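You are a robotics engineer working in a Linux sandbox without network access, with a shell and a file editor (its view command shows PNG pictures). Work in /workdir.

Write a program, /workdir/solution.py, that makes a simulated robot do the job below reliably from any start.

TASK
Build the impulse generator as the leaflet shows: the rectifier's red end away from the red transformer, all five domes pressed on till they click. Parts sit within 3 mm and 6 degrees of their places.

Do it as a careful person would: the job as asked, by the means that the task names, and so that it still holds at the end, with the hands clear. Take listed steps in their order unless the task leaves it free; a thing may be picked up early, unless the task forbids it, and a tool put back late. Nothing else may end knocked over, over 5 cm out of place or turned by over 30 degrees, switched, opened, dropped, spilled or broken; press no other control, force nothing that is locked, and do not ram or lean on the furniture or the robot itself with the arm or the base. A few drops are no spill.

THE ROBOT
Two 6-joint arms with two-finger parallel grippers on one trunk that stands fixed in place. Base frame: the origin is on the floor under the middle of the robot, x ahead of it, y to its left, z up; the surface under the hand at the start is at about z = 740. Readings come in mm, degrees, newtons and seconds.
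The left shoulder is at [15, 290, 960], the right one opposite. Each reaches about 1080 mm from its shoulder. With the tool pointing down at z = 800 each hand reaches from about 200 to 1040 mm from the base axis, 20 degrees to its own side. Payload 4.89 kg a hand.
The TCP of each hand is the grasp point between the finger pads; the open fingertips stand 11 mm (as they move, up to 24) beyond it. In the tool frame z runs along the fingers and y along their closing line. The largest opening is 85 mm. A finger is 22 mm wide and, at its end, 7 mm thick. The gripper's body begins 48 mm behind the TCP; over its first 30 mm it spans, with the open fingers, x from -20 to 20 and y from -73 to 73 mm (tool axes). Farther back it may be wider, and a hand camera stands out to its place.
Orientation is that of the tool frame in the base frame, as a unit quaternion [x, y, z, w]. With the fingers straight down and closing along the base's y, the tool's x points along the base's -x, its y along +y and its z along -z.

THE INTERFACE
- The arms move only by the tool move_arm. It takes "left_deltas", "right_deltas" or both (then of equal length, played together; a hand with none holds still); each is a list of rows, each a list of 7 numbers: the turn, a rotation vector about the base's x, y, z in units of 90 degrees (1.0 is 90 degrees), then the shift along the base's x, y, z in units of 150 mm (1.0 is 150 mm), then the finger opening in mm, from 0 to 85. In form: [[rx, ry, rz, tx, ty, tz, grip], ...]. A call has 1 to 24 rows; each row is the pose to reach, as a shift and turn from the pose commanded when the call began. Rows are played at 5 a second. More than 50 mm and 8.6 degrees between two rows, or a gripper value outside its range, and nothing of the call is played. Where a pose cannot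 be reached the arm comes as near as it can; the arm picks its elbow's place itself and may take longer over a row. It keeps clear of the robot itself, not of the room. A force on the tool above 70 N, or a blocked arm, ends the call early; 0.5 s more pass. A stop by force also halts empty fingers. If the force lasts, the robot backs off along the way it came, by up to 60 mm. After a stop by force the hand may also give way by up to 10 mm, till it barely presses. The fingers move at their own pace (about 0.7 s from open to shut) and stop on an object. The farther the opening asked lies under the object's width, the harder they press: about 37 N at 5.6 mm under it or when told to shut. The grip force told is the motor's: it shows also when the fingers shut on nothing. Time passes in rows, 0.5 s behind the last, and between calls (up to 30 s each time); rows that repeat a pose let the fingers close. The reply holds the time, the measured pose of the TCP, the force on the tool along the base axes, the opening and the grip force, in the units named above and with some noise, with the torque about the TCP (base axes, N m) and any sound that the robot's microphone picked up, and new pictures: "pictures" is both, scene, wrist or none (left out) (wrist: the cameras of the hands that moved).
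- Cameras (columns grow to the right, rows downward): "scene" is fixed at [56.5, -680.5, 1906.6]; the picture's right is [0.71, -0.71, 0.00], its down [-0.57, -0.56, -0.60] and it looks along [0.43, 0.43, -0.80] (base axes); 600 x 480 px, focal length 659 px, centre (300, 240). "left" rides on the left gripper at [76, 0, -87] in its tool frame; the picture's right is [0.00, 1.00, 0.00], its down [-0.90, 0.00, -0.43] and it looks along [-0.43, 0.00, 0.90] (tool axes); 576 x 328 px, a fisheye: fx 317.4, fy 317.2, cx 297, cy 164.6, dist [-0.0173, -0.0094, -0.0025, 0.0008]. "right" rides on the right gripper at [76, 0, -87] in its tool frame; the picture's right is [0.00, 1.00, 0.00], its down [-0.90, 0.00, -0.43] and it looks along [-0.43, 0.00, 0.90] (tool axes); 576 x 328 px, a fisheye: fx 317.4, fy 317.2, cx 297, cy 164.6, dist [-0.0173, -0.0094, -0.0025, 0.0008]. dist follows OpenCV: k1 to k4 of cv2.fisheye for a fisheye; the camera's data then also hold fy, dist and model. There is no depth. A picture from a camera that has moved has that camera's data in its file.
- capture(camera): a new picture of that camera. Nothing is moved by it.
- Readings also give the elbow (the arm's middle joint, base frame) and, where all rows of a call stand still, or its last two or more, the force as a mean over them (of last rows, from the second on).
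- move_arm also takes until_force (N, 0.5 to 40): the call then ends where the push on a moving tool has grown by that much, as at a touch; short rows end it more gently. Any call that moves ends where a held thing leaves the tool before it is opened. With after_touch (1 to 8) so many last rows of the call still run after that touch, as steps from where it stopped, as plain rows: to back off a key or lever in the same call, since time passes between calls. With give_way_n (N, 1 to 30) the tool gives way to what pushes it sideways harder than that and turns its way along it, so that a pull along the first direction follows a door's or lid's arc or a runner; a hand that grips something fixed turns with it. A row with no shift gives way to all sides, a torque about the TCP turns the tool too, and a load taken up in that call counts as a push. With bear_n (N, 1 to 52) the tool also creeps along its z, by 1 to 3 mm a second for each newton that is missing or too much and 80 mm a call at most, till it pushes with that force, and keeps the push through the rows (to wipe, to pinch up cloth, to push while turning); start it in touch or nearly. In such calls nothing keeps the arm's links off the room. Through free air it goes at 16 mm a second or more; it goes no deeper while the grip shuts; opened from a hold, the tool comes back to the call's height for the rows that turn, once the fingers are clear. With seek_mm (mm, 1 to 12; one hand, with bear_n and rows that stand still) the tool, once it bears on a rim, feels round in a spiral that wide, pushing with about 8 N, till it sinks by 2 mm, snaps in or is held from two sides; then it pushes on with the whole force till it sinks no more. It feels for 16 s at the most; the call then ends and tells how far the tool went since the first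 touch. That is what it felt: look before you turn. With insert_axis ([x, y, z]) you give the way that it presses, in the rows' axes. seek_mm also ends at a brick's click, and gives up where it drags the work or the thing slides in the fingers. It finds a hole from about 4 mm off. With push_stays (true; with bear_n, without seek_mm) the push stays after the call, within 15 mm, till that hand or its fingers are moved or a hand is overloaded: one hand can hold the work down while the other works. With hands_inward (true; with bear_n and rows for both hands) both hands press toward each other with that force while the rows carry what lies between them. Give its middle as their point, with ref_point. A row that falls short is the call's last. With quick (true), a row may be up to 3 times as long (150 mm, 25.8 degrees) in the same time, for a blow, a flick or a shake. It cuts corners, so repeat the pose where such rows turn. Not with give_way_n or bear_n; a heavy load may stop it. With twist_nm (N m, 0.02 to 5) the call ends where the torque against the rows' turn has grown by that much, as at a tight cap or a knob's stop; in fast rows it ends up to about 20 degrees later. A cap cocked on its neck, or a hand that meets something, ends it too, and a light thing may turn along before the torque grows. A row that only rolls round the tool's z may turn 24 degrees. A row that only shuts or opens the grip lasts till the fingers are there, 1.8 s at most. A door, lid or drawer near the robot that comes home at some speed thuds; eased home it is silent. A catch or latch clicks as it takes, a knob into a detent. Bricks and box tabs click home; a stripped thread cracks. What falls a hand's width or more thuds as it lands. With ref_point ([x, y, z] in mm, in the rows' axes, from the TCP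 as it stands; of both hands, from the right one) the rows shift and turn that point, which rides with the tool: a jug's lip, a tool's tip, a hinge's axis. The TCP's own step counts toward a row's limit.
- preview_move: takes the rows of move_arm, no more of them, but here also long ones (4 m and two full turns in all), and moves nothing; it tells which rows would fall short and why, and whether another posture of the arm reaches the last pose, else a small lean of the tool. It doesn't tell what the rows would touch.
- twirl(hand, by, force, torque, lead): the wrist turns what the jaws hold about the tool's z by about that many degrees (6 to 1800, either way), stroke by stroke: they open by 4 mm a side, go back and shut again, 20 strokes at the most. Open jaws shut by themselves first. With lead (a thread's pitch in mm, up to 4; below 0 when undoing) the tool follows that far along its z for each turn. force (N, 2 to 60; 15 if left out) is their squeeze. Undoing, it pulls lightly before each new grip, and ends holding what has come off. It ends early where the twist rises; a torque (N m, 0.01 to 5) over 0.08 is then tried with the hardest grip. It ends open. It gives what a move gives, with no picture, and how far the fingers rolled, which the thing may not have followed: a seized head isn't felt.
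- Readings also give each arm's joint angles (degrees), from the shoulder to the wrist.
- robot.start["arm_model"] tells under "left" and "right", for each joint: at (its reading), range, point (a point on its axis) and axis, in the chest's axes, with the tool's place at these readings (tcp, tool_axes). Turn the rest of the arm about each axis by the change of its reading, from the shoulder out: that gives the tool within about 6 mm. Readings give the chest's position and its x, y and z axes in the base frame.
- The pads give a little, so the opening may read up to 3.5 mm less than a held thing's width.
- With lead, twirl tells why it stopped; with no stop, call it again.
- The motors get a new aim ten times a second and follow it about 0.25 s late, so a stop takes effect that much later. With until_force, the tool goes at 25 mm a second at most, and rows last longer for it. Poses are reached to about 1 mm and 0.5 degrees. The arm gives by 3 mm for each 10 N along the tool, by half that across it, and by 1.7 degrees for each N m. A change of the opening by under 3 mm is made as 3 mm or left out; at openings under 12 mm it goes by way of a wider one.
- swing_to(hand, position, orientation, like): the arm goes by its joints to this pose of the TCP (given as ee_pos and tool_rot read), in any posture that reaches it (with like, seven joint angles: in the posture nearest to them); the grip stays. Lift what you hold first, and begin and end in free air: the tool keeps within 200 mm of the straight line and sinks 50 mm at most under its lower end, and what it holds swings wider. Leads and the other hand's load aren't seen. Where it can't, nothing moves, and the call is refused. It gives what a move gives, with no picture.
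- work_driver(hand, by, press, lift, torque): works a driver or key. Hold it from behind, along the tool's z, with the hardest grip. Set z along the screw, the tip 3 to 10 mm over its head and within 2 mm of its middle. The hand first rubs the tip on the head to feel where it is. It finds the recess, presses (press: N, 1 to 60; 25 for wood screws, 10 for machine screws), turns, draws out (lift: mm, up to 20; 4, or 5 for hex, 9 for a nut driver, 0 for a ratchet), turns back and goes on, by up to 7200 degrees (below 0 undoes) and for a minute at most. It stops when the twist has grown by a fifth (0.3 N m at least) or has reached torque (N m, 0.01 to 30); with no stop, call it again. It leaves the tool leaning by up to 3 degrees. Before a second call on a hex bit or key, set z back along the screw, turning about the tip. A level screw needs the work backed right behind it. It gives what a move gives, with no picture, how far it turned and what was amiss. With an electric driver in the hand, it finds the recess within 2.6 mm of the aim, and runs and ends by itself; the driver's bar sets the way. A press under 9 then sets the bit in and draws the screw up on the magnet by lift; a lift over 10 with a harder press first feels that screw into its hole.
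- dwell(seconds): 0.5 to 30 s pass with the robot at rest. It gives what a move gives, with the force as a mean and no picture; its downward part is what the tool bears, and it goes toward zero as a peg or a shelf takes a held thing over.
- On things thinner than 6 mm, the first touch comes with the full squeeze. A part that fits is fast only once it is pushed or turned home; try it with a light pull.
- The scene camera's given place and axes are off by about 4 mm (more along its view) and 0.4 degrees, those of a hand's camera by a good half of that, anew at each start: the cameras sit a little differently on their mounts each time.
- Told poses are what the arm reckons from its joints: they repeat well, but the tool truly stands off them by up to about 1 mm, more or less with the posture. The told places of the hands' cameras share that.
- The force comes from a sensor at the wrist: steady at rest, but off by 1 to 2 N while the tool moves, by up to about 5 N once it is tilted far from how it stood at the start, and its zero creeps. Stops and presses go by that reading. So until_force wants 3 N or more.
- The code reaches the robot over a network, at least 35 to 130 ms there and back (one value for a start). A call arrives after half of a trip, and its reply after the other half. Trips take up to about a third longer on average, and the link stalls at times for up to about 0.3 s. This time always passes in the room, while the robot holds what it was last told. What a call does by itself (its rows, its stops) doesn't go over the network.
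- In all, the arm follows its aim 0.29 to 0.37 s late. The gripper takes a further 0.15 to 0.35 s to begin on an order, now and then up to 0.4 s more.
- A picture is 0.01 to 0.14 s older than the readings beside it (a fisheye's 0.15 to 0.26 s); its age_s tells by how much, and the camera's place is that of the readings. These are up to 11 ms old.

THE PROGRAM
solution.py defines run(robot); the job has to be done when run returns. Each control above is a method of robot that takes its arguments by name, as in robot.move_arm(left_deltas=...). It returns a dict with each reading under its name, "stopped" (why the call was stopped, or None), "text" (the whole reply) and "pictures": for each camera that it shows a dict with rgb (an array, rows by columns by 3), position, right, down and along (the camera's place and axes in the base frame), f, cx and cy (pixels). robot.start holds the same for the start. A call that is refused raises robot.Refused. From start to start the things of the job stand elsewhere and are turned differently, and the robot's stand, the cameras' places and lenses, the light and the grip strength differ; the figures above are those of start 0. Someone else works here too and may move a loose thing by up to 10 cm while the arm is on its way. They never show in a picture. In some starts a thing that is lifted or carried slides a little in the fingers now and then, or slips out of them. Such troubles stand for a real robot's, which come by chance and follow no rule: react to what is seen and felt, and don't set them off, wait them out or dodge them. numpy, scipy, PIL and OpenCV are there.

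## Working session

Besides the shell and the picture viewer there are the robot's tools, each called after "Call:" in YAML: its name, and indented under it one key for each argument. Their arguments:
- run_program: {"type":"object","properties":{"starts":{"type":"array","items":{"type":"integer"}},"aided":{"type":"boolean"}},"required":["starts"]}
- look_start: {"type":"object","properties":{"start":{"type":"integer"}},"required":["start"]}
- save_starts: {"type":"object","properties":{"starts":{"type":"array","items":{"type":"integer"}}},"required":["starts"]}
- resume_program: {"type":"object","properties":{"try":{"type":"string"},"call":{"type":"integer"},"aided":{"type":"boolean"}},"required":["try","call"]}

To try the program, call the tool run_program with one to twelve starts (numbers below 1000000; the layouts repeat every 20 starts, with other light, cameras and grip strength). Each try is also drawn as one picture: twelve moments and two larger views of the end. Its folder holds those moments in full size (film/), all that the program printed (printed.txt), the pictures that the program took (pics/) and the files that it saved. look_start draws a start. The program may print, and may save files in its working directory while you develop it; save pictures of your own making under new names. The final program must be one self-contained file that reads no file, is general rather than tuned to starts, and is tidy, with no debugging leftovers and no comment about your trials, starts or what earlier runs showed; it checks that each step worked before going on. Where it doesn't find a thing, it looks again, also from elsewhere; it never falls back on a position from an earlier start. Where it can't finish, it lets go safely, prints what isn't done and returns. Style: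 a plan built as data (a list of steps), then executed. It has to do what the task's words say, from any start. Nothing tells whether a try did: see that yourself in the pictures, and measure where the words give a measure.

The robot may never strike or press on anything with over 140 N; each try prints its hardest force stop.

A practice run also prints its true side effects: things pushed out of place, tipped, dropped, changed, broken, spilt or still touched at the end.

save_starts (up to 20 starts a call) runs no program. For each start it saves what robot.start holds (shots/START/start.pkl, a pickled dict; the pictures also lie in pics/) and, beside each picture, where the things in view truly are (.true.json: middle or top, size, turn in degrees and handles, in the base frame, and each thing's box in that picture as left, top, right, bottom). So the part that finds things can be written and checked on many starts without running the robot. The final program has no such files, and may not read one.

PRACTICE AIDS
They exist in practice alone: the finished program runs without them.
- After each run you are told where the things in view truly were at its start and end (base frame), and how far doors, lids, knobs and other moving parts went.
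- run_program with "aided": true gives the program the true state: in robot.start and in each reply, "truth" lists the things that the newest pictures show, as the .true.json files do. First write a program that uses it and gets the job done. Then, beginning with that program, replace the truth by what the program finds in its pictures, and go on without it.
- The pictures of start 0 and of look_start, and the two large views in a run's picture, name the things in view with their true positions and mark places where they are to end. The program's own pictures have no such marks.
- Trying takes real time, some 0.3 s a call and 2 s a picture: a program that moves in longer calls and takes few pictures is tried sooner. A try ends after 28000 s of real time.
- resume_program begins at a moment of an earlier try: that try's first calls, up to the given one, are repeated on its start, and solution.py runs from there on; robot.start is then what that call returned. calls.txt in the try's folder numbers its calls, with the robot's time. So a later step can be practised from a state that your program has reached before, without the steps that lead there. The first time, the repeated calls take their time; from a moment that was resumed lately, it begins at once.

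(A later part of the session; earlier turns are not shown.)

```bash
cd /workdir; cat src/80_job.py
```

```text
# ------------------------------------------------------------------ the work

# From where a hand views its side of the table: x, y and lean.
SWEEP = [(420, 400, -12), (420, 130, -12), (600, 130, -5),
         (790, 130, 6), (790, 400, 6), (600, 400, -5)]
# A part that stops higher than this over its seat has missed it.
LEEWAY = {**dict.fromkeys(COLUMNS + STICKS, 6.5), CUP: 7.0, DOME: 7.3}
# The changes in x, y and yaw with which it is then tried.
PROBES = [(0, 0, 0), (0, 0, -3.5), (0, 0, 3.5), (-1.1, 0, 0), (1.1, 0, 0), (0, 1.1, 0),
          (0, -1.1, 0), (0, 0, -7), (0, 0, 7), (1.3, 1.3, 0), (-1.3, -1.3, 0), (1.3, -1.3, 0),
          (-1.3, 1.3, 0)]
# The likeness that shows a part on its seat; grey parts need more, as the empty seat is grey too.
SEATED = {**dict.fromkeys(KIT, 0.35), 'tail resistor': 0.5, DOME: 0.65}


def pad_frame(hold):
    """In the tool: a frame on the held part's axis between the pads, its z along that axis."""
    axis = unit(hold[:3, 2] * (1, 0, 1))
    frame = shift(place_of(hold) + hold[:3, 2] * ((8 * Z - place_of(hold)) @ hold[:3, 2]))
    frame[:3, :3] = np.column_stack([np.cross(Y, axis), Y, axis])
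    return frame


def centred(hold):
    """The hold once the pads have pushed the part into their middle."""
    frame = pad_frame(hold)
    squared = turn(swing(hold[:3, 2], frame[:3, 2]))
    return shift(place_of(frame) * (1, 0, 1)) @ squared @ shift(-place_of(frame)) @ hold


class Builder:
    def __init__(self, robot):
        self.hands = [Hand(robot, side) for side in ('left', 'right')]
        self.bench, self.sweeps = None, 0
        self.delivered = None                   # the part last brought to its posts, and these

    # ---- getting about

    def idle_hands(self):
        return [hand for hand in self.hands if not hand.load]

    def free_way(self, hand, goal):
        if not self.bench:
            return [goal]
        room = self.bench.room()
        poses = room.route(hand, goal)
        if hand.load and len(poses) != 1:
            poses = careful_way(hand, goal, room, self.bench.table) or poses
        if not poses:
            raise Setback(f'there is no free way for the {hand.side} hand')
        return poses

    def send_home(self, hand):
        if length(place_of(hand.aim) - place_of(hand.home)) > 30:
            hand.move(*self.free_way(hand, hand.home))

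    def route(self, hand, goal):
        """Gets the other hand out of the way, if it is idle, and gives this hand's way."""
        for other in self.idle_hands():
            if other is not hand:
                self.send_home(other)
        return self.free_way(hand, goal)

    # ---- looking

    def sweep(self):
        """Pictures of the whole table, from other places at each call."""
        forward, yaw = [(0, 0), (50, 25), (-40, -25)][self.sweeps % 3]
        self.sweeps += 1
        pictures = []
        for hand in self.hands:
            self.send_home(hand)
        for hand in self.hands:
            hand.grip = 85.0
            views = [tool_pose((x + forward, y * hand.sign, HIGH), yaw, lean)
                     for x, y, lean in SWEEP]
            own = [hand.look(hand.within_reach(view)) for view in views]
            if self.sweeps == 1:
                hand.camera.balance(own)
            pictures += own
            hand.move(hand.home)
        return pictures

    def set_up(self):
        """Finds the fixed things, by the plate how the cameras sit, then everything exactly."""
        pictures = []
        for _ in range(3):
            pictures += self.sweep()
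            view = Overview(pictures)
            plate, leaflet = find_plate(view), find_leaflet(view)
            if plate and leaflet:
                break
        else:
            raise Setback('the plate or the leaflet is not to be seen')
        self.bench = Bench(plate, find_table(view, plate), leaflet, find_rack(view))
        self.bench.clutter.carve(pictures)
        for hand in self.hands:
            for yaw, height in ((70 * hand.sign, 235), (0, 205), (-70 * hand.sign, 235)):
                tool = tool_pose((*place_of(plate.pose)[:2], TABLE + height), yaw, -8)
                pictures.append(hand.look(*self.route(hand, hand.within_reach(tool))))
        calibrate(plate, pictures, self.bench.towers['red'])
        view = Overview(pictures)
        leaflet = find_leaflet(view) or leaflet
        self.bench = Bench(plate, find_table(view, plate), leaflet, find_rack(view))
        self.take_stock(pictures)
        self.bench.clutter.leave_out(self.bench.loose)

    def peer(self, place):
        """A picture of this place from as near as a hand gets, if any does."""
        room = self.bench.room()
        for height, yaw in itertools.product((160, 215), (0, 60, -60)):
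            tools = [(hand, hand.within_reach(tool_pose((*place[:2], TABLE + height), yaw)))
                     for hand in self.hands]
            hand, tool = min(tools, key=lambda pair: length(place_of(pair[1]) - place)
                             + 10 * pair[0].strain(pair[1]))
            if room.admits(hand, tool, 85, 15):
                picture = hand.look(*self.route(hand, tool))
                self.send_home(hand)
                return [picture]
        return []

    def take_stock(self, pictures, known=None):
        """Finds the loose parts; looks closer where in doubt, and again where some are missing."""
        for attempt in range(4):
            self.bench.clutter.carve(pictures)
            search = Search(pictures, self.bench)
            search.first_look() if known is None else search.look_again(known)
            doubts = search.doubts()
            search.accept(0.72)
            self.bench.loose = search.found
            if doubts and attempt % 2 == 0:
                pictures = pictures + sum((self.peer(place) for place in doubts[:4]), [])
            elif search.missing and attempt < 2:
                pictures, known = pictures + self.sweep(), known or search.found
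            else:
                break

    def side_view(self, hand, thing, above):
        """For the parts that one picture leaves in doubt: a pose that sees them from the side."""
        room, pivot = self.bench.room(), shift(thing.middle)
        for rise, angle in itertools.product((0, 40), (90, 60, 40)):
            poses = [shift(Z * rise) @ pivot @ turn(Z * sign * angle) @ inverse(pivot) @ above
                     for sign in (-1, 1) if thing.fallen or thing.name in (*STICKS, DOME)]
            for pose in sorted(poses, key=hand.strain):
                if (abs(yaw_and_swing(pose)[0] - yaw_and_swing(above)[0]) < 120
                        and room.admits(hand, pose, hand.grip, 12)):
                    return [pose]
        return []

    def look_closely(self, thing, pictures):
        """Sees exactly where a loose part is."""
        match = self.bench.match(thing, pictures)
        pose = max((fit_resting(thing.name, thing.pose, match, reach) for reach in (3, 12)),
                   key=match.likeness)
        if thing.name == DOME and wrong_way_up(pose, match):
            pose = Search(pictures, self.bench).other_way_up(Thing(DOME, pose))
        plain = thing.name in (CUP, DOME) and not thing.fallen
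        if match.likeness(pose) < (0.87 if plain else 0.73) * SURE[thing.name]:
            self.bench.tried_in_vain.append(thing.middle)
            raise Setback(f'the {thing.name} is not where it was')
        thing.pose = settled(thing.name, pose, match, self.bench.ground(place_of(pose)))

    def check_hold(self, hand, picture):
        """Sees how the part lies in the fingers by now. True if it has slid."""
        name, tool = hand.load.name, picture.tool
        match, frame = Match(hand.load.shape, [picture]), tool @ pad_frame(hand.hold)
        spin, tilt = 3 * (name in COLUMNS), 4 * (name != DOME)
        before = match.refine(tool @ hand.hold, (0, 0.4, 0, 0, 0, 0), frame)
        steady = match.search([before], grid(2, 0.5, [tool[:3, 0]]))
        steady = match.refine(steady, (0.5, 0.3, 0.15, 0, 0, spin), frame)
        tilted = [frame @ turn(Y * angle) @ inverse(frame) @ before
                  for angle in range(-3 * tilt, 3 * tilt + 1, 4)]
        down = apply(turn(Z * heading(tool[:3, 0])), block((-1.4, 0, -22), (1.4, 0, 6), 0.7))
        aside = grid(55, 1, [frame[:3, 2]]) if name in STICKS else grid(18, 1, [frame[:3, 0]])
        slid = match.search(tilted, np.vstack([down, aside]))
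        slid = match.refine(slid, (0.3, 0.3, 0.5, 0, tilt / 8, spin), frame)
        has_slid = (match.edge_scores(slid)[0] > match.edge_scores(steady)[0] + 0.08
                    and max(length(place_of(slid - before)), angle_between(slid, before) / 2) > 2.5)
        pose = slid if has_slid else steady
        if match.likeness(pose) < 0.3:
            raise Setback(f'the {name} is not to be seen in the fingers')
        hold = inverse(tool) @ pose
        if not has_slid:
            hold[0, 3] += 0.7 * (hand.hold - hold)[0, 3]    # the close-up told this better
        hand.hold = hold
        return has_slid

    # ---- handling

    def pick(self, thing, goals=None):
        """Takes the part for one of the goals, or else for a free place. None if no hand can."""
        def choose(ready=None):
            return choose_grip(self.idle_hands(), thing, self.bench.room([thing]),
                               goals or self.bench.parking(thing), ready)

        choice = choose()
        for _ in range(3):
            if not choice.hand:
                return None
            hand = choice.hand
            hand.grip = choice.opening
            views = self.side_view(hand, thing, hover(choice.tool)) + [hover(choice.tool)]
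            self.look_closely(thing, [hand.look(*self.route(hand, view)) for view in views])
            choice = choose(ready=hand)
            if choice.hand is hand and angle_between(choice.tool, hand.aim) < 35:
                break
        else:
            raise Setback(f'no steady grip on the {thing.name} was found')
        if hand.grip != choice.opening:
            hand.set_grip(choice.opening)
        hand.move(*self.route(hand, hover(choice.tool)))
        if hand.feel(way_in(choice.tool), 7, 10) or hand.feel(choice.tool, 7, 4):
            self.bench.barred.extend(fingertips(choice.tool, choice.width))
            raise Setback(f'the fingers met something on their way to the {thing.name}')
        hand.set_grip(choice.width - 8)
        if abs(hand.opening - choice.width) > 3:
            hand.set_grip(choice.opening)
            self.bench.tried_in_vain.append(thing.middle)
            raise Setback(f'the fingers missed the {thing.name}')
        self.bench.loose.remove(thing)
        hand.load, hand.width = thing, choice.width
        hand.hold = centred(inverse(hand.tool) @ thing.pose)
        return hand

    def plan_release(self, hand, goals):
        choice = choose_release(hand, hand.width, hand.hold, goals, self.bench.room(), leeway=1.5)
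        if not choice.hand:
            raise Setback(f'the {hand.load.name} cannot be put down as it is held')
        return choice

    def lower(self, hand, tool, leeway, beyond=12):
        """Lets the held part down. True if it got within the leeway of this pose of the tool."""
        above = shift(Z * 22) @ tool
        start = at_height(tool, max(hand.aim[2, 3], above[2, 3]))
        hand.move(start, rest=1)
        touched = hand.feel(above, 7, 10) or hand.feel(shift(Z * -beyond) @ tool, 5, 3)
        if not (touched and hand.holding):
            raise Setback(f'the {hand.load.name} met nothing where it was to stand')
        home = hand.tool[2, 3] - tool[2, 3] < leeway
        hand.move(at_height(hand.aim, hand.tool[2, 3]) if home else start, rest=1)
        return home

    def let_go(self, hand, choice):
        """Opens the fingers and backs off; gives the part and a picture of it."""
        thing, hand.load = hand.load, None
        thing.pose = choice.tool @ hand.hold
        hand.set_grip(choice.opening)
        return thing, hand.look(way_in(hand.aim), hover(hand.aim))

    def set_down(self, hand):
        """Puts the held part onto a free place; fingertips that stand out past it land first."""
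        goals = [(cost + 2 * gap, shift(Z * gap) @ pose)
                 for cost, pose in self.bench.parking(hand.load) for gap in (0, 5, 10, 15)]
        for leeway in (5, 10, 25):
            above = shift(Z * 45) @ self.plan_release(hand, goals).tool
            picture = hand.look(*self.route(hand, above))
            with suppress(Setback):             # out of sight, it is still put down by feel
                self.check_hold(hand, picture)
            spot = (above @ hand.hold)[:2, 3]
            near = [length(pose[:2, 3] - spot) < 30 for _, pose in goals]
            choice = self.plan_release(hand, list(itertools.compress(goals, near)))
            hand.move(*self.route(hand, shift(Z * 45) @ choice.tool))
            if self.lower(hand, choice.tool, leeway, beyond=45):
                thing, _ = self.let_go(hand, choice)
                thing.pose = shift(Z * (TABLE - thing.hull[:, 2].min())) @ thing.pose
                self.bench.loose.append(thing)
                return
            goals = [goal for goal, taken in zip(goals, near) if not taken]
        raise Setback(f'no free place for the {hand.load.name} was found')

    def hand_over(self, giver, lean):
        """Holds a toppled part up, its top upward, for the other hand to take. Gives that hand."""
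        bench, (taker,) = self.bench, self.idle_hands()
        place = np.array([420, -250 * giver.sign, HIGH])
        yaw = giver.wrist(tool_pose(place))[1]
        low, high = tool_pose(place, yaw), tool_pose(place + Z * 1.35 * lean, yaw, lean)
        over = high[2, 3] + 150
        self.check_hold(giver, giver.look(*self.route(giver, low)))
        thing = Thing(giver.load.name, high @ giver.hold)
        try:
            taker.move(at_height(taker.home, over))
            giver.move(high, rest=2)
            bench.loose.append(thing)
            bench.grippers = [Gripper(giver.tool, giver.opening)]
            if thing.toppled or not self.pick(thing):
                raise Setback(f'the {thing.name} cannot be taken over')
            giver.load = None
            giver.set_grip(giver.width + 20)
        finally:
            bench.loose, bench.grippers = [other for other in bench.loose if other is not thing], []
            taker.retreat(at_height(taker.aim, over), at_height(taker.home, over), taker.home)
            giver.retreat(low)
        return taker

    def move_aside(self, thing):
        """Puts the part onto a free place, upright if possible. False if no hand gets it."""
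        hand = self.pick(thing)
        if hand and thing.toppled and offering_lean(hand.hold):
            hand = self.hand_over(hand, offering_lean(hand.hold))
        if hand:
            self.set_down(hand)
        return bool(hand)

    def make_room(self, thing, shifted):
        """Moves the part aside or else a neighbour, but none twice. False if none can be moved."""
        near = [other for other in self.bench.loose if length(other.middle - thing.middle) < 125
                and (other.fallen or other not in shifted)]
        for other in sorted(near, key=lambda other: length(other.middle - thing.middle)):
            if self.move_aside(other):
                shifted.append(other)
                return True
        return False

    def clear_the_way(self):
        """Moves the parts that the towers would stand on or shut in."""
        bench, towers = self.bench, self.bench.finished_towers()

        def cost(thing, extra=()):
            return choose_grip(self.hands, thing, bench.room([thing], extra)).cost

        site = Room([tower.hull for tower in towers])
        near = [thing for thing in bench.loose if site.tree.query(thing.middle)[0] < 110]
        blocking = [thing for thing in near if site.load_gap(thing) < 10
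                    or cost(thing, towers) > min(cost(thing) + 2, 8)]
        shifted = []
        for thing in sorted(blocking, key=cost):
            for _ in range(4):
                if thing in shifted or not self.make_room(thing, shifted):
                    break

    def fetch(self, name, goals):
        """Takes up a part of this name, after moving it or its neighbours if no grip will do."""
        def cost(part):
            return choose_grip(self.hands, part, self.bench.room([part]), goals).cost

        shifted = []
        for _ in range(5):
            parts = [thing for thing in self.bench.loose if thing.name == name]
            if not parts:
                raise Setback(f'no {name} is to be seen')
            parts = [part for part in parts if not part.fallen] or parts
            thing = min(parts, key=cost) if len(parts) > 1 else parts[0]
            hand = not thing.fallen and self.pick(thing, goals)
            if hand:
                return hand
            if not self.make_room(thing, shifted):
                break
        raise Setback(f'the {name} cannot be gripped')

    def viewpoint(self, hand, tool):
        """A pose near this one from which the camera sees past the held part to its seat."""
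        room, sides = self.bench.room(), [(-10, 65), (-10, -65)]
        back, across = unit(tool[:3, 0] * (1, 1, 0)), unit(tool[:3, 1] * (1, 1, 0))
        for height, (x, y) in itertools.product(
                (45, 70), sides if hand.load.name in STICKS else [(-25, 0), (0, 45), (0, -45)]):
            pose = shift(back * x + across * y + Z * height) @ tool
            if (room.load_gap(Thing(hand.load.name, pose @ hand.hold)) > 10
                    and room.admits(hand, pose, hand.opening, 8)):
                return pose
        return shift(Z * 45) @ tool

    # ---- the steps of the plan

    def fit(self, step):
        """Brings the step's part onto its post or posts, unless it is there."""
        if self.bench.has(step.part, step.posts):
            return
        bench, bases = self.bench, self.bench.bases(step.posts)

        def goals():
            return [(0.0, pose) for pose in alike(step.part, seat_on(step.part, bases))]

        hand = self.fetch(step.part, goals())
        probes = iter(PROBES)
        for _ in PROBES:
            planned = self.plan_release(hand, goals()).tool
            picture = hand.look(*self.route(hand, self.viewpoint(hand, planned)))
            if self.check_hold(hand, picture):
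                probes = iter(PROBES)
            self.delivered = step.part, step.posts
            held = Thing(step.part, picture.tool @ hand.hold)
            for colour in step.posts:
                bench.locate_top(colour, picture, held)
            choice = self.plan_release(hand, [(angle_between(pose, planned @ hand.hold) / 20, pose)
                                              for _, pose in goals()])
            hand.move(*self.route(hand, shift(Z * 45) @ choice.tool))
            hand.heard, pivot = '', shift(place_of(choice.tool @ hand.hold))
            x, y, yaw = next(probes)
            tool = pivot @ nudge((x, y, 0, 0, 0, yaw)) @ inverse(pivot) @ choice.tool
            if self.lower(hand, tool, LEEWAY[step.part]):
                break
        else:
            raise Setback(f'the {step.part} does not go home')
        _, picture = self.let_go(hand, choice)
        if not self.sits(step, [picture]):
            raise Setback(f'the {step.part} does not sit as it should')
        if 'snap' in hand.heard:
            bench.clicked.add(step.posts)

    def sits(self, step, pictures):
        """Whether the pictures show the step's part in its place; if so it counts as built."""
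        bases = self.bench.bases(step.posts)
        thing = Thing(step.part, seat_on(step.part, bases))
        match = self.bench.match(thing, pictures)
        if step.part not in STICKS:
            match.others = [other for other in match.others if other not in bases]
        poses = [match.refine(thing.pose, (1, 1, 1, 0, 0, 0), reaches=(2, 1.5)),
                 fit_resting(step.part, thing.pose, match, 1.5)]
        poses = [pose for pose in poses if length(place_of(pose - thing.pose)) < 4
                 and match.likeness(pose) > SEATED[step.part]]
        if not poses:
            return False
        pose = poses[-1]
        if step.part not in STICKS:
            pose = shift(place_of(pose - thing.pose)) @ thing.pose
        self.bench.add(Thing(step.part, pose), step.posts)
        return True

    def press(self, step):
        """Presses a dome with the shut fingertips, harder and harder, till it clicks."""
        self.fit(step)
        if step.posts in self.bench.clicked:
            return
        dome, = self.bench.bases(step.posts)
        room, top = self.bench.room([dome]), apply(dome.pose, Z * dome.shape.top)
        tools = [tool_pose(top, yaw, lean) @ shift(Z * -fingertip(0))
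                 for yaw in range(-90, 91, 15) for lean in (0, 6, 12)]
        options = [(full_strain(hand, tool) + length(yaw_and_swing(tool)[1]) / 6
                    + 0.5 * (length(place_of(hand.aim) - top) > 200), hand, tool)
                   for hand in self.hands for tool in tools]
        for _, hand, tool in sorted(options, key=lambda option: option[0]):
            if room.admits(hand, tool, 0, 8):
                break
        else:
            raise Setback('no hand gets at the dome')
        hand.grip, hand.heard = 0.0, ''
        hand.move(*self.route(hand, hover(tool)))
        hand.set_grip(0)
        hand.move(shift(Z * 14) @ tool, rest=3)
        unloaded = hand.reading('wrist_force')
        if not hand.feel(shift(Z * -8) @ tool, 5, 3):
            self.delivered = None
            raise Setback('the fingers found no dome to press')
        while ('snap' not in hand.heard and length(hand.reading('wrist_force') - unloaded) < 52
               and hand.tool[2, 3] > tool[2, 3] - 6 and hand.aim[2, 3] > tool[2, 3] - 35):
            hand.move(shift(Z * -3.5) @ hand.aim, rest=1)
        hand.move(hover(tool))
        if 'snap' not in hand.heard:
            raise Setback('the dome did not click')
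        self.bench.clicked.add(step.posts)

    # ---- going through with it

    def free_hands(self):
        """Lifts the empty hands clear and puts down what is still held."""
        for hand in self.hands:
            if not hand.holding:
                hand.load = None
            if not hand.load and hand.aim[2, 3] < CRUISE - 5:
                hand.feel(way_in(hand.aim), 30, 10)
                hand.retreat(hand.within_reach(at_height(hand.aim, CRUISE)))
        for hand in self.hands:
            if hand.load:
                self.set_down(hand)

    def recover(self, step):
        """Sorts out the hands, sees whether the step's part is in its place, and looks round."""
        self.free_hands()
        self.bench.forget(step.part, step.posts)
        pictures = self.sweep()
        if self.delivered == (step.part, step.posts):
            seat = seat_on(step.part, self.bench.bases(step.posts))
            self.sits(step, self.peer(place_of(seat)) or pictures)
        self.take_stock(pictures, self.bench.loose)

    def carry_out(self, step):
        for attempt in range(10):
            try:
                if attempt:
                    self.recover(step)
                if attempt or step is PLAN[0]:
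                    self.clear_the_way()
                return step.action(self, step)
            except Setback as setback:
                print(f'{step}: {setback}')
        raise Setback('the step was tried ten times')

    def withdraw(self):
        self.free_hands()
        for hand in self.hands:
            self.send_home(hand)


@dataclass(frozen=True)
class Step:
    action: object
    part: str
    posts: tuple

    def __str__(self):
        return f'{self.action.__name__} the {self.part} at {" and ".join(self.posts)}'


PLAN = [
    Step(Builder.fit, 'support insulator', ('brown',)),
    Step(Builder.fit, 'blue capacitor', ('blue',)),
    Step(Builder.fit, 'tail resistor', ('white',)),
    Step(Builder.fit, 'yellow capacitor', ('yellow',)),
    *(Step(Builder.fit, CUP, (colour,)) for colour in POSTS),
    Step(Builder.fit, 'rectifier stick', ('red', 'brown')),
    Step(Builder.fit, 'green resistor', ('brown', 'blue')),
    Step(Builder.fit, 'spark gap tube', ('blue', 'white')),
    Step(Builder.fit, 'orange resistor', ('white', 'yellow')),
    *(Step(action, DOME, (colour,)) for colour in POSTS for action in (Builder.fit, Builder.press)),
]


def run(robot):
    builder, left = Builder(robot), list(PLAN)
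    try:
        builder.set_up()
        while left:
            builder.carry_out(left[0])
            left.pop(0)
    except (Setback, robot.Refused) as reason:
        print(f'Stopping: {reason}. Not done:', *left, sep='\n  ')
    try:
        builder.withdraw()
    except (Setback, robot.Refused) as reason:
        print(f'The hands are not clear: {reason}')
    if not left:
        print('The impulse generator is built.')
```

```bash
cd /workdir; cat src/00_base.py src/60_plan.py src/70_bench.py
```

```text
"""Build the impulse generator: columns, cups, sticks and domes, in the leaflet's order.

Lengths are in mm, angles in degrees, forces in N. A pose is a 4 x 4 matrix.
"""
import itertools
import math
from collections import Counter
from contextlib import suppress
from dataclasses import dataclass
from functools import cached_property

import cv2
import numpy as np
from scipy.ndimage import binary_dilation, binary_erosion, grey_dilation
from scipy.spatial import cKDTree
from scipy.spatial.transform import Rotation


class Setback(Exception):
    """Something didn't go as planned; the step has to be taken up afresh."""


# ------------------------------------------------------------------ geometry

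X, Y, Z = np.eye(3)


def shift(vector):
    pose = np.eye(4)
    pose[:3, 3] = vector
    return pose


def turn(vector):
    """The pose turned by this rotation vector."""
    pose = np.eye(4)
    pose[:3, :3] = cv2.Rodrigues(np.radians(np.asarray(vector, float)))[0]
    return pose


def turned_about(place, yaw):
    """The motion that turns about the upright line through this place."""
    return shift(place) @ turn(Z * yaw) @ shift(-place)


def rotation_vector(pose):
    return Rotation.from_matrix(pose[:3, :3]).as_rotvec(degrees=True)


def nudge(six):
    """The pose for three shifts and three turns."""
    return shift(six[:3]) @ turn(six[3:6])


def inverse(pose):
    return np.linalg.inv(pose)


def angle_between(first, second):
    return length(rotation_vector(first @ inverse(second)))


def apply(pose, points):
    return np.asarray(points) @ pose[:3, :3].T + pose[:3, 3]


def place_of(pose):
    return pose[:3, 3]


def at_height(pose, height):
    return shift(Z * (height - pose[2, 3])) @ pose


def heading(vector):
    return math.degrees(math.atan2(vector[1], vector[0]))


def length(vectors):
    return np.sqrt(np.square(vectors).sum(-1))


def unit(vectors):
    return vectors / (length(vectors)[..., None] + 1e-12)


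def cross(a, b):
    """Of two single vectors; numpy's own is slow for these."""
    return np.array([a[1] * b[2] - a[2] * b[1],
                     a[2] * b[0] - a[0] * b[2],
                     a[0] * b[1] - a[1] * b[0]])


def inside_by(points, corners):
    return np.minimum(points - corners[0], corners[1] - points).min(-1)


def wrap(angle, period=360):
    return (angle + period / 2) % period - period / 2


def swing(start, end):
    """The rotation vector of the least turn from one unit vector to another."""
    axis = cross(start, end)
    axis = axis if axis.any() else 1e-9 * X
    return unit(axis) * math.degrees(math.atan2(length(axis), start @ end))


def tool_pose(place, yaw=0.0, lean=0.0, roll=0.0):
    """Fingers down, turned by yaw; lean swings them away from the camera, roll sideways."""
    return shift(place) @ turn(Z * yaw) @ turn(Y * (180 - lean)) @ turn(X * roll)


def yaw_and_swing(tool):
    """Splits a tool's orientation into a yaw and a swing away from straight down."""
    off = swing(-Z, tool[:3, 2])
    return heading(-(turn(-off) @ tool)[:3, 0]), off


def between(start, end, share):
    """A tool pose on the way between two; the yaw never goes round the back."""
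    (yaw0, off0), (yaw1, off1) = yaw_and_swing(start), yaw_and_swing(end)
    place = place_of(start) + share * (place_of(end) - place_of(start))
    off = off0 + share * (off1 - off0)
    return shift(place) @ turn(off) @ tool_pose((0, 0, 0), yaw0 + share * (yaw1 - yaw0))


def turn_between(start, end):
    """How far the tool turns on that way."""
    return length(np.r_[yaw_and_swing(end)] - np.r_[yaw_and_swing(start)])


def fingertip(opening):
    """How far the fingertips stand beyond the TCP."""
    return float(np.interp(opening, (18, 30, 42, 60, 85), (24, 23.3, 22.1, 18.8, 10.6)))


def finger_boxes(opening, closed=None):
    """The fingers and their links as boxes (low corner, high corner) in the tool frame.

    With closed, the boxes hold all that the fingers sweep between the two openings.
    """
    closed = opening if closed is None else closed
    inner, outer, tip = closed / 2, opening / 2, fingertip(closed)
    one_side = [((-11, inner, tip - 32), (11, outer + 7.5, tip)),
                ((-7.5, inner, tip - 32), (7.5, outer + 13, tip - 4.5)),
                ((-14, inner, tip - 44), (14, outer + 18, tip - 32)),
                ((-20, inner, -50), (20, outer + 32, tip - 44)),
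                ((-20, 0, -95), (20, max(62, outer + 32), -43))]
    boxes = np.array(one_side, float)
    mirrored = boxes.copy()
    mirrored[:, :, 1] = -boxes[:, ::-1, 1]
    return np.concatenate([boxes, mirrored])


def block(low, high, spacing):
    """Points that fill a box, its faces included."""
    steps = [np.linspace(a, b, math.ceil((b - a) / spacing) + 1) for a, b in zip(low, high)]
    return np.array(list(itertools.product(*steps)))


BODY_BOXES = np.array([((-32, -42, -100), (32, 42, -60)), ((-60, -44, -200), (44, 44, -90)),
                       ((44, -24, -125), (105, 24, -66))], float)


class Gripper:
    """A gripper as it stands, which hides things and is in the way."""
    name = 'gripper'

    def __init__(self, tool, opening):
        self.tool, self.boxes = tool, finger_boxes(opening)

    @cached_property
    def hull(self):
        return apply(self.tool, np.vstack([block(*box, 4) for box in self.boxes]
                                          + [block(*box, 10) for box in BODY_BOXES]))

    def hides(self, points, eye):
        to_tool = inverse(self.tool)
        eye = apply(to_tool, eye)
        rays, hidden = apply(to_tool, points) - eye + 1e-9, np.zeros(len(points), bool)
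        for low, high in self.boxes:
            first, second = (low - 0.7 - eye) / rays, (high + 0.7 - eye) / rays
            enter, leave = np.minimum(first, second).max(1), np.maximum(first, second).min(1)
            hidden |= enter < np.minimum(leave, 1)
        return hidden


# ------------------------------------------------------------------ choosing grips and ways

CORNERS = np.array(list(itertools.product((0, 1), repeat=3)))
TILE = 10.0


def way_in(tool):
    """The pose from which the open fingers slide round a part: up, but along the pads."""
    return shift(20 * unit(Z - tool[2, 1] * tool[:3, 1])) @ tool


def hover(tool):
    """The pose over a grip from which the camera sees the part well."""
    return at_height(way_in(tool), max(TABLE + 145, tool[2, 3] + 65))


def fingertips(tool, width):
    return apply(tool, [(0, side * (width / 2 + 6), fingertip(width)) for side in (-1, 1)])


class Room:
    """What a hand has to keep clear of, and places that the fingertips have failed to get to."""

    def __init__(self, hulls, barred=()):
        self.points, self.barred = np.vstack(hulls), barred
        self.tree, self.columns = cKDTree(self.points), np.ascontiguousarray(self.points.T)

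    def gap(self, hand, tool, opening, closed=None, axial=1.0):
        """The room left round the hand and the wrist, up to 25 mm.

        Room ahead of the fingers counts axial times, since heights are known better.
        """
        boxes = np.concatenate([finger_boxes(opening, closed), BODY_BOXES])
        low, high = boxes[:, 0], boxes[:, 1]
        lowest = apply(tool, low[:, None] + CORNERS * (high - low)[:, None])[..., 2].min()
        if lowest < TABLE + 1:
            return lowest - TABLE - 1
        local = np.float32(tool[:3, :3].T @ (self.columns - tool[:3, 3:]))
        low, high = np.float32([low, high + 0.75 * Z])[..., None]
        local = local.compress(((local > low.min(0) - 25) & (local < high.max(0) + 25)).all(0), 1)
        beyond = np.maximum(low - local, local - high)
        x, y, z = np.maximum(beyond, 0).swapaxes(0, 1)
        gaps = np.sqrt(x * x + y * y + (axial * z) ** 2) + np.minimum(beyond.max(1), 0)
        joints, _ = hand.wrist(tool)
        forearm = joints[2] + 250 * unit(hand.shoulder + 100 * Z - joints[2])
        links = np.linspace(joints, np.vstack([joints[1:], forearm]), 6).reshape(-1, 3)
        arm_gap = self.tree.query(links, distance_upper_bound=80)[0].min() - 55
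        return min(gaps.min(initial=25), arm_gap)

    def load_gap(self, thing):
        return self.tree.query(thing.hull[::3], distance_upper_bound=40)[0].min()

    def entry(self, hand, tool, width, leeway=0.0):
        """The cost of bringing the fingers round a part here, and the opening for that."""
        best, tool = (math.inf, None), shift(Z * leeway) @ tool
        risk = 4 * sum(length(fingertips(tool, width) - place).min() < 18 for place in self.barred)
        for slack in (2.5, 4.5, 7.0):
            opening, gap = width + 2 * slack, 1.5 * slack
            for pose in (tool, way_in(tool), between(way_in(tool), hover(tool), 0.4), hover(tool)):
                gap = min(gap, self.gap(hand, pose, opening, width, axial=8) + leeway)
                if gap < 1:
                    return best
            best = min(best, (risk + 10 / min(gap, 10) - 1, opening), key=lambda option: option[0])
            if gap < 1.5 * slack:
                break
        return best

    def lets_pass(self, hand, pose):
        if hand.strain(pose) == math.inf or self.gap(hand, pose, max(hand.opening, hand.grip)) < 8:
            return False
        return not hand.load or self.load_gap(Thing(hand.load.name, pose @ hand.hold)) > 10

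    def route(self, hand, goal):
        """The poses by which the hand gets to the goal, up, across and down, if it can."""
        start = hand.aim
        if length((place_of(goal) - place_of(start))[:2]) < 70:
            if all(self.lets_pass(hand, between(start, goal, k / 10)) for k in range(1, 11)):
                return [goal]
        for height, back in itertools.product((CRUISE, HIGH + 40), (0, 90, 180, 300)):
            first, last = (at_height(pose, max(height, pose[2, 3])) for pose in (start, goal))
            drawn = [shift(-X * np.clip(pose[0, 3] - 400, 0, back)) @ pose
                     for pose in (first, last)]
            poses = [first, *(drawn if back else ()), last]
            if all(self.lets_pass(hand, between(a, b, share)) for a, b in zip(poses, poses[1:])
                   for share in np.linspace(0, 1, 15)[1:-1]):
                return poses + [goal]
        return []

    def admits(self, hand, tool, opening, margin):
        """Whether the hand can get to this pose and has the margin of room there."""
        return (full_strain(hand, tool) < math.inf and self.gap(hand, tool, opening) > margin
                and bool(self.route(hand, tool)))


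def height_map(points, low, high, floor):
    """The highest of the points over each tile of a rectangle."""
    heights = np.full(np.rint(np.subtract(high, low) / TILE).astype(int) + 1, floor)
    tiles = np.rint((points[:, :2] - low) / TILE).astype(int)
    inside = ((tiles >= 0) & (tiles < heights.shape)).all(1)
    np.maximum.at(heights, tuple(tiles[inside].T), points[inside, 2])
    return heights


def carrying_heights(hand, goal, room):
    """For each tile, how high the TCP has to be while the loaded hand turns toward the goal."""
    hull = np.vstack([Gripper(np.eye(4), hand.opening).hull, Thing(hand.load.name, hand.hold).hull])
    swept = [hull @ between(hand.aim, goal, share)[:3, :3].T for share in np.linspace(0, 1, 13)]
    depths = grey_dilation(height_map(-np.vstack(swept), (-150, -150), (150, 150), -1000.0), 5)
    return grey_dilation(height_map(room.points, *AREA, TABLE), structure=depths) + 35


def careful_way(hand, goal, room, table):
    """A slow, low way for a load that keeps off the table's edges, so that a fall is harmless."""
    start, heights = hand.aim, carrying_heights(hand, goal, room)
    shares = np.linspace(0, 1, 81)[:, None]
    ends = (1 - shares) * place_of(start)[:2] + shares * place_of(goal)[:2]
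    curves = ends + 4 * shares * (1 - shares) * block((-280, -280), (280, 280), 20)[:, None]
    tiles = np.rint((np.clip(curves, *AREA) - AREA[0]) / TILE).astype(int)
    inward = inside_by(curves, table)
    needs = np.maximum(heights[tiles[..., 0], tiles[..., 1]], CRUISE * (inward < -25))
    fall, brink = (needs - heights.min()) / 30, np.maximum(160 - inward, 0) / 80
    risks = (1 + fall ** 2) * (1 + brink ** 2) + (np.maximum(70 - inward, 0) / 12) ** 2
    best = (risks[:, 1:] * length(np.diff(curves, axis=1))).sum(1).argmin()
    curve, needs = curves[best], needs[best]
    needs[[0, -1]] = np.maximum(needs[[0, -1]], (start[2, 3], goal[2, 3]))
    profile = (needs - 3 * np.maximum(length(curve - curve[:, None]) - 10, 0)).max(1)

    def pose(x, y, z, share):
        turned = between(start, goal, share)
        return shift((x, y, z) - place_of(turned)) @ turned

    knots = np.column_stack([curve, profile, shares])
    if not all(room.lets_pass(hand, pose(*knot)) for knot in knots[2::3]):
        return []
    knots = np.vstack([(*place_of(start), 0), knots, (*place_of(goal), 1)])
    steps = np.diff(knots, axis=0) * (1, 1, 1, turn_between(start, goal))
    rows = np.cumsum([0, *np.maximum(length(steps[:, :3]) / 13, steps[:, 3] / 2.3)])
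    stops = np.linspace(0, rows[-1], math.ceil(rows[-1]) + 1)[1:]
    return [pose(*stop) for stop in zip(*(np.interp(stops, rows, column) for column in knots.T))]


def stick_grips(thing):
    width = WIDTHS[thing.name]
    for yaw, lean, roll, along, bite in itertools.product(
            (0, 180), range(-36, 37, 12), range(-36, 37, 12),
            (-32, -26, -18, -9, 0, 9, 18, 26, 32), (7, 4.5, 2)):
        frame = thing.pose @ inverse(LYING) @ shift(X * along) @ turn(X * roll)
        tool = frame @ tool_pose((0, 0, 0), yaw, lean) @ shift(Z * (bite - fingertip(width)))
        yield (along / 12) ** 2 + ((7 - bite) / 2.5) ** 2, tool, width


def top_grips(thing):
    width = WIDTHS[thing.name]
    frame = shift(place_of(thing.pose)) @ turn(swing(Z, thing.pose[:3, 2]))
    for yaw, lean in itertools.product(range(-150, 151, 10), (-24, -12, 0, 8, 16, 24, 32)):
        slant = math.radians(abs(lean))
        lowest = fingertip(width) * math.cos(slant) + 11 * math.sin(slant)
        height = 75 if thing.name in COLUMNS else lowest + (6 if thing.name == CUP else 2)
        yield 0.0, frame @ tool_pose(Z * height, yaw, lean), width


def offering_lean(hold):
    """The tool's lean that shows a toppled part's top to the other hand, if there is one."""
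    upright = math.degrees(math.atan2(-hold[0, 2], -hold[2, 2])) % 360
    top_is_free = apply(inverse(hold), Z * 14)[2] < 30
    return min(upright - 5, 142) if top_is_free and 85 < upright < 183 else None


def toppled_grips(thing):
    """Those are cheap with which the top can be turned upward for the other hand."""
    for (rank, (waist, width)), yaw, lean, bite in itertools.product(
            enumerate(WAISTS[thing.name]), range(0, 360, 12), range(0, 360, 10), (12, 8, 4)):
        grip = tool_pose(Z * waist, yaw, lean) @ shift(Z * (bite - fingertip(width)))
        if (thing.pose @ grip)[2, 2] < -0.75:
            offer = offering_lean(inverse(grip))
            cost = (((lean - offer) / 20) ** 2 if offer else 9) + ((12 - bite) / 5) ** 2
            yield cost + 3 * (rank > 0), thing.pose @ grip, width


def grips(thing):
    """The tool poses that would grip the part, as (cost, pose, the part's width there)."""
    kind = stick_grips if thing.name in STICKS else toppled_grips if thing.toppled else top_grips
    return kind(thing)


def alike(name, pose):
    """The poses in which the part does as well as in this one."""
    if name in STICKS:
        ends = (0,) if name == 'rectifier stick' else (0, 180)
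        return [pose @ turn(X * end) @ turn(Z * spin)
                for end in ends for spin in range(-48, 49, 12)]
    return [pose @ turn(Z * yaw) for yaw in range(0, 360, 10 if name == DOME else 90)]


@dataclass
class Choice:
    """A hand's pose at one end of a move, with the opening to come or leave with."""
    cost: float
    hand: Hand = None
    tool: np.ndarray = None
    opening: float = None
    width: float = None


def full_strain(hand, tool):
    """The strain at this pose, but infinite too if the hand can't rise from it."""
    strain = hand.strain(tool)
    stuck = strain < math.inf and hand.strain(at_height(tool, CRUISE)) == math.inf
    return math.inf if stuck else strain


def choose_release(hand, width, hold, goals, room, limit=math.inf, leeway=0.0):
    """The best way to bring a part that is held so to one of the goals (cost, pose)."""
    best, to_tool = Choice(limit), inverse(hold)
    options = [(cost + full_strain(hand, goal @ to_tool), goal @ to_tool)
               for cost, goal in goals if cost < limit]
    for cost, tool in sorted(options, key=lambda option: option[0]):
        if cost >= best.cost:
            break
        squeeze, opening = room.entry(hand, tool, width, leeway)
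        if cost + squeeze < best.cost:
            best = Choice(cost + squeeze, hand, tool, opening, width)
    return best


def choose_grip(hands, thing, room, goals=None, ready=None):
    """The best grip on the part, with which it can be brought to one of the goals if any.

    A ready hand is over the part already and would rather not turn.
    """
    options = []
    for (cost, tool, width), hand in itertools.product(grips(thing), hands):
        if ready:
            cost += angle_between(tool, hand.aim) / 100 if hand is ready else 2
        options.append((cost + full_strain(hand, tool), hand, tool, width))
    best, tried = Choice(30.0), 0
    for cost, hand, tool, width in sorted(options, key=lambda option: option[0]):
        if cost >= best.cost or (best.hand and tried > 40):
            break
        squeeze, opening = room.entry(hand, tool, width)
        cost += squeeze
        if goals and cost < best.cost:
            hold, tried = inverse(tool) @ thing.pose, tried + 1
            release = choose_release(hand, width, hold, goals, room, best.cost - cost)
            cost += release.cost if release.hand else math.inf
        if cost < best.cost and room.route(hand, hover(tool)):
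            best = Choice(cost, hand, tool, opening, width)
    return best


# ------------------------------------------------------------------ the bench

SEATS = {'socket': 6.0, 'transformer': 90.6, **dict.fromkeys(COLUMNS, 84.6), CUP: 26.0}
STICK_SEAT = 19.0           # a stick's axis over the foot of its cups
KIT = Counter({**dict.fromkeys(COLUMNS + STICKS, 1), CUP: 5, DOME: 5})


def seat_on(name, bases):
    """The pose of a part that sits on these parts; a stick's red end points to the second."""
    if name in STICKS:
        first, second = (place_of(base.pose) for base in bases)
        middle = (first + second) / 2 + Z * STICK_SEAT
        return shift(middle) @ turn(Z * heading(second - first)) @ LYING
    return bases[0].pose @ shift(Z * SEATS[bases[0].name])


def rests(thing, spot):
    """The ways to put a part down here, each as the poses that take up the same room.

    What has toppled stays so, but lies across the table, which suits either wrist.
    """
    if thing.toppled:
        attitude = turn(Z * -heading(thing.pose[:3, 2])) @ thing.pose
        return [[grounded(thing.shape, turn(Z * yaw) @ attitude, spot)] for yaw in (-90, 90)]
    poses = [shift(spot) @ turn(Z * yaw) for yaw in range(0, 360, 30)]
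    if thing.name in STICKS:
        return [[pose @ shift(Z * 9) @ LYING @ turn(Z * spin) for spin in range(-36, 37, 18)]
                for pose in poses]
    return [poses]


class Bench:
    """What is known of the things on the table."""

    def __init__(self, plate, table, leaflet, rack):
        self.plate, self.table, self.leaflet, self.rack = plate, table, leaflet, rack
        self.clutter = Clutter(table)
        self.towers = {colour: [Thing('transformer' if colour == 'red' else 'socket',
                                      plate.pose @ shift(post(colour)))] for colour in POSTS}
        self.bridges, self.loose, self.clicked = {}, [], set()
        self.grippers = []                      # of a hand that holds a part up for the other
        self.barred = []                        # places that the fingertips didn't get to
        self.tried_in_vain = []                 # places where a part seemed to be but wasn't

    @property
    def built(self):
        return sum(self.towers.values(), list(self.bridges.values()))

    @property
    def wanted(self):
        return KIT - Counter(thing.name for thing in self.built)

    def ground(self, places, inset=0.0):
        """The height of what lies under each place: the plate, the rack's board or the table."""
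        boards = (self.plate, PLATE_HALF, PLATE_THICK), (self.rack, (95, 55), 8)
        return TABLE + sum(
            top * (np.abs(apply(inverse(board.pose), places)[..., :2]) + inset < half).all(-1)
            for board, half, top in boards if board)

    def finished_towers(self):
        """The towers as they will stand, for keeping clear of them."""
        parts, cups = [], {}
        for colour, (base, *_) in self.towers.items():
            for name in (CUP, DOME) if colour == 'red' else (COLUMNS[0], CUP, DOME):
                base = Thing(name, seat_on(name, [base]))
                parts.append(base)
            cups[colour] = parts[-2]
        return parts + [Thing(STICKS[0], seat_on(STICKS[0], [cups[colour] for colour in track]))
                        for track in TRACKS]

    def bases(self, posts):
        return [self.towers[colour][-1] for colour in posts]

    def has(self, name, posts):
        return posts in self.bridges or self.towers[posts[0]][-1].name == name

    def add(self, thing, posts):
        if thing.name in STICKS:
            self.bridges[posts] = thing
        else:
            self.towers[posts[0]].append(thing)

    def forget(self, name, posts):
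        if self.has(name, posts):
            self.bridges.pop(posts) if name in STICKS else self.towers[posts[0]].pop()

    def match(self, thing, pictures, extra=()):
        others = [other for other in (*self.built, *self.loose, *self.grippers, *extra)
                  if other is not thing and other.name != 'socket']
        return Match(thing.shape, pictures, others)

    def locate_top(self, colour, picture, held):
        """Sees where the top part of a tower stands within its play."""
        top = self.towers[colour][-1]
        match, offsets = self.match(top, [picture], [held]), grid(3, 0.5)
        to_post = apply(self.plate.pose, post(colour)) - place_of(top.pose)
        pose = shift(to_post * (1, 1, 0)) @ top.pose
        scores = match.edge_scores(pose, offsets) - 0.02 * length(offsets)
        top.pose = match.refine(shift(offsets[scores.argmax()]) @ pose, (1.2, 1.2, 0, 0, 0, 0),
                                reaches=(2, 1.5, 1.5))

    def room(self, without=(), extra=()):
        things = [self.plate, self.leaflet, self.rack, self.clutter, *self.built, *self.loose,
                  *self.grippers, *extra]
        return Room([thing.hull for thing in things if thing and thing not in without], self.barred)

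    def parking(self, thing):
        """Poses on the bare table, clear of the towers to come, each with its cost."""
        room = self.room([thing], self.finished_towers())
        spots = block((*self.table[0] + 50, TABLE), (*self.table[1] - 50, TABLE), 12)
        spots = spots[apply(inverse(self.leaflet.pose), spots)[:, 0] < -30]
        heights = room.points[:, 2] - TABLE
        gaps, tall_gaps = (cKDTree(room.points[(heights >= low) & (heights < 150), :2])
                           .query(spots[:, :2])[0] for low in (0, 60))
        costs = (120 / np.clip(gaps, 1, 60) + 300 / np.clip(tall_gaps, 1, 140)
                 + 80 / np.clip(inside_by(spots[:, :2], self.table), 1, 110)
                 + length(spots - place_of(self.plate.pose)) / 400)
        costs[gaps < thing.shape.radius + 16] = math.inf
        goals = []
        for side in (1, -1) * 5:
            best = np.where(spots[:, 1] * side > 0, costs, math.inf).argmin()
            spot, cost = spots[best], costs[best]
            costs[length(spots - spot) < 60] = math.inf
            for poses in rests(thing, spot) if cost < math.inf else ():
                gap = room.load_gap(Thing(thing.name, poses[0]))
                goals += [(cost + 30 / min(gap, 30) - 1, pose) for pose in poses if gap > 14]
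        least = min([cost for cost, _ in goals], default=0)
        return [(cost - least, pose) for cost, pose in goals]
```

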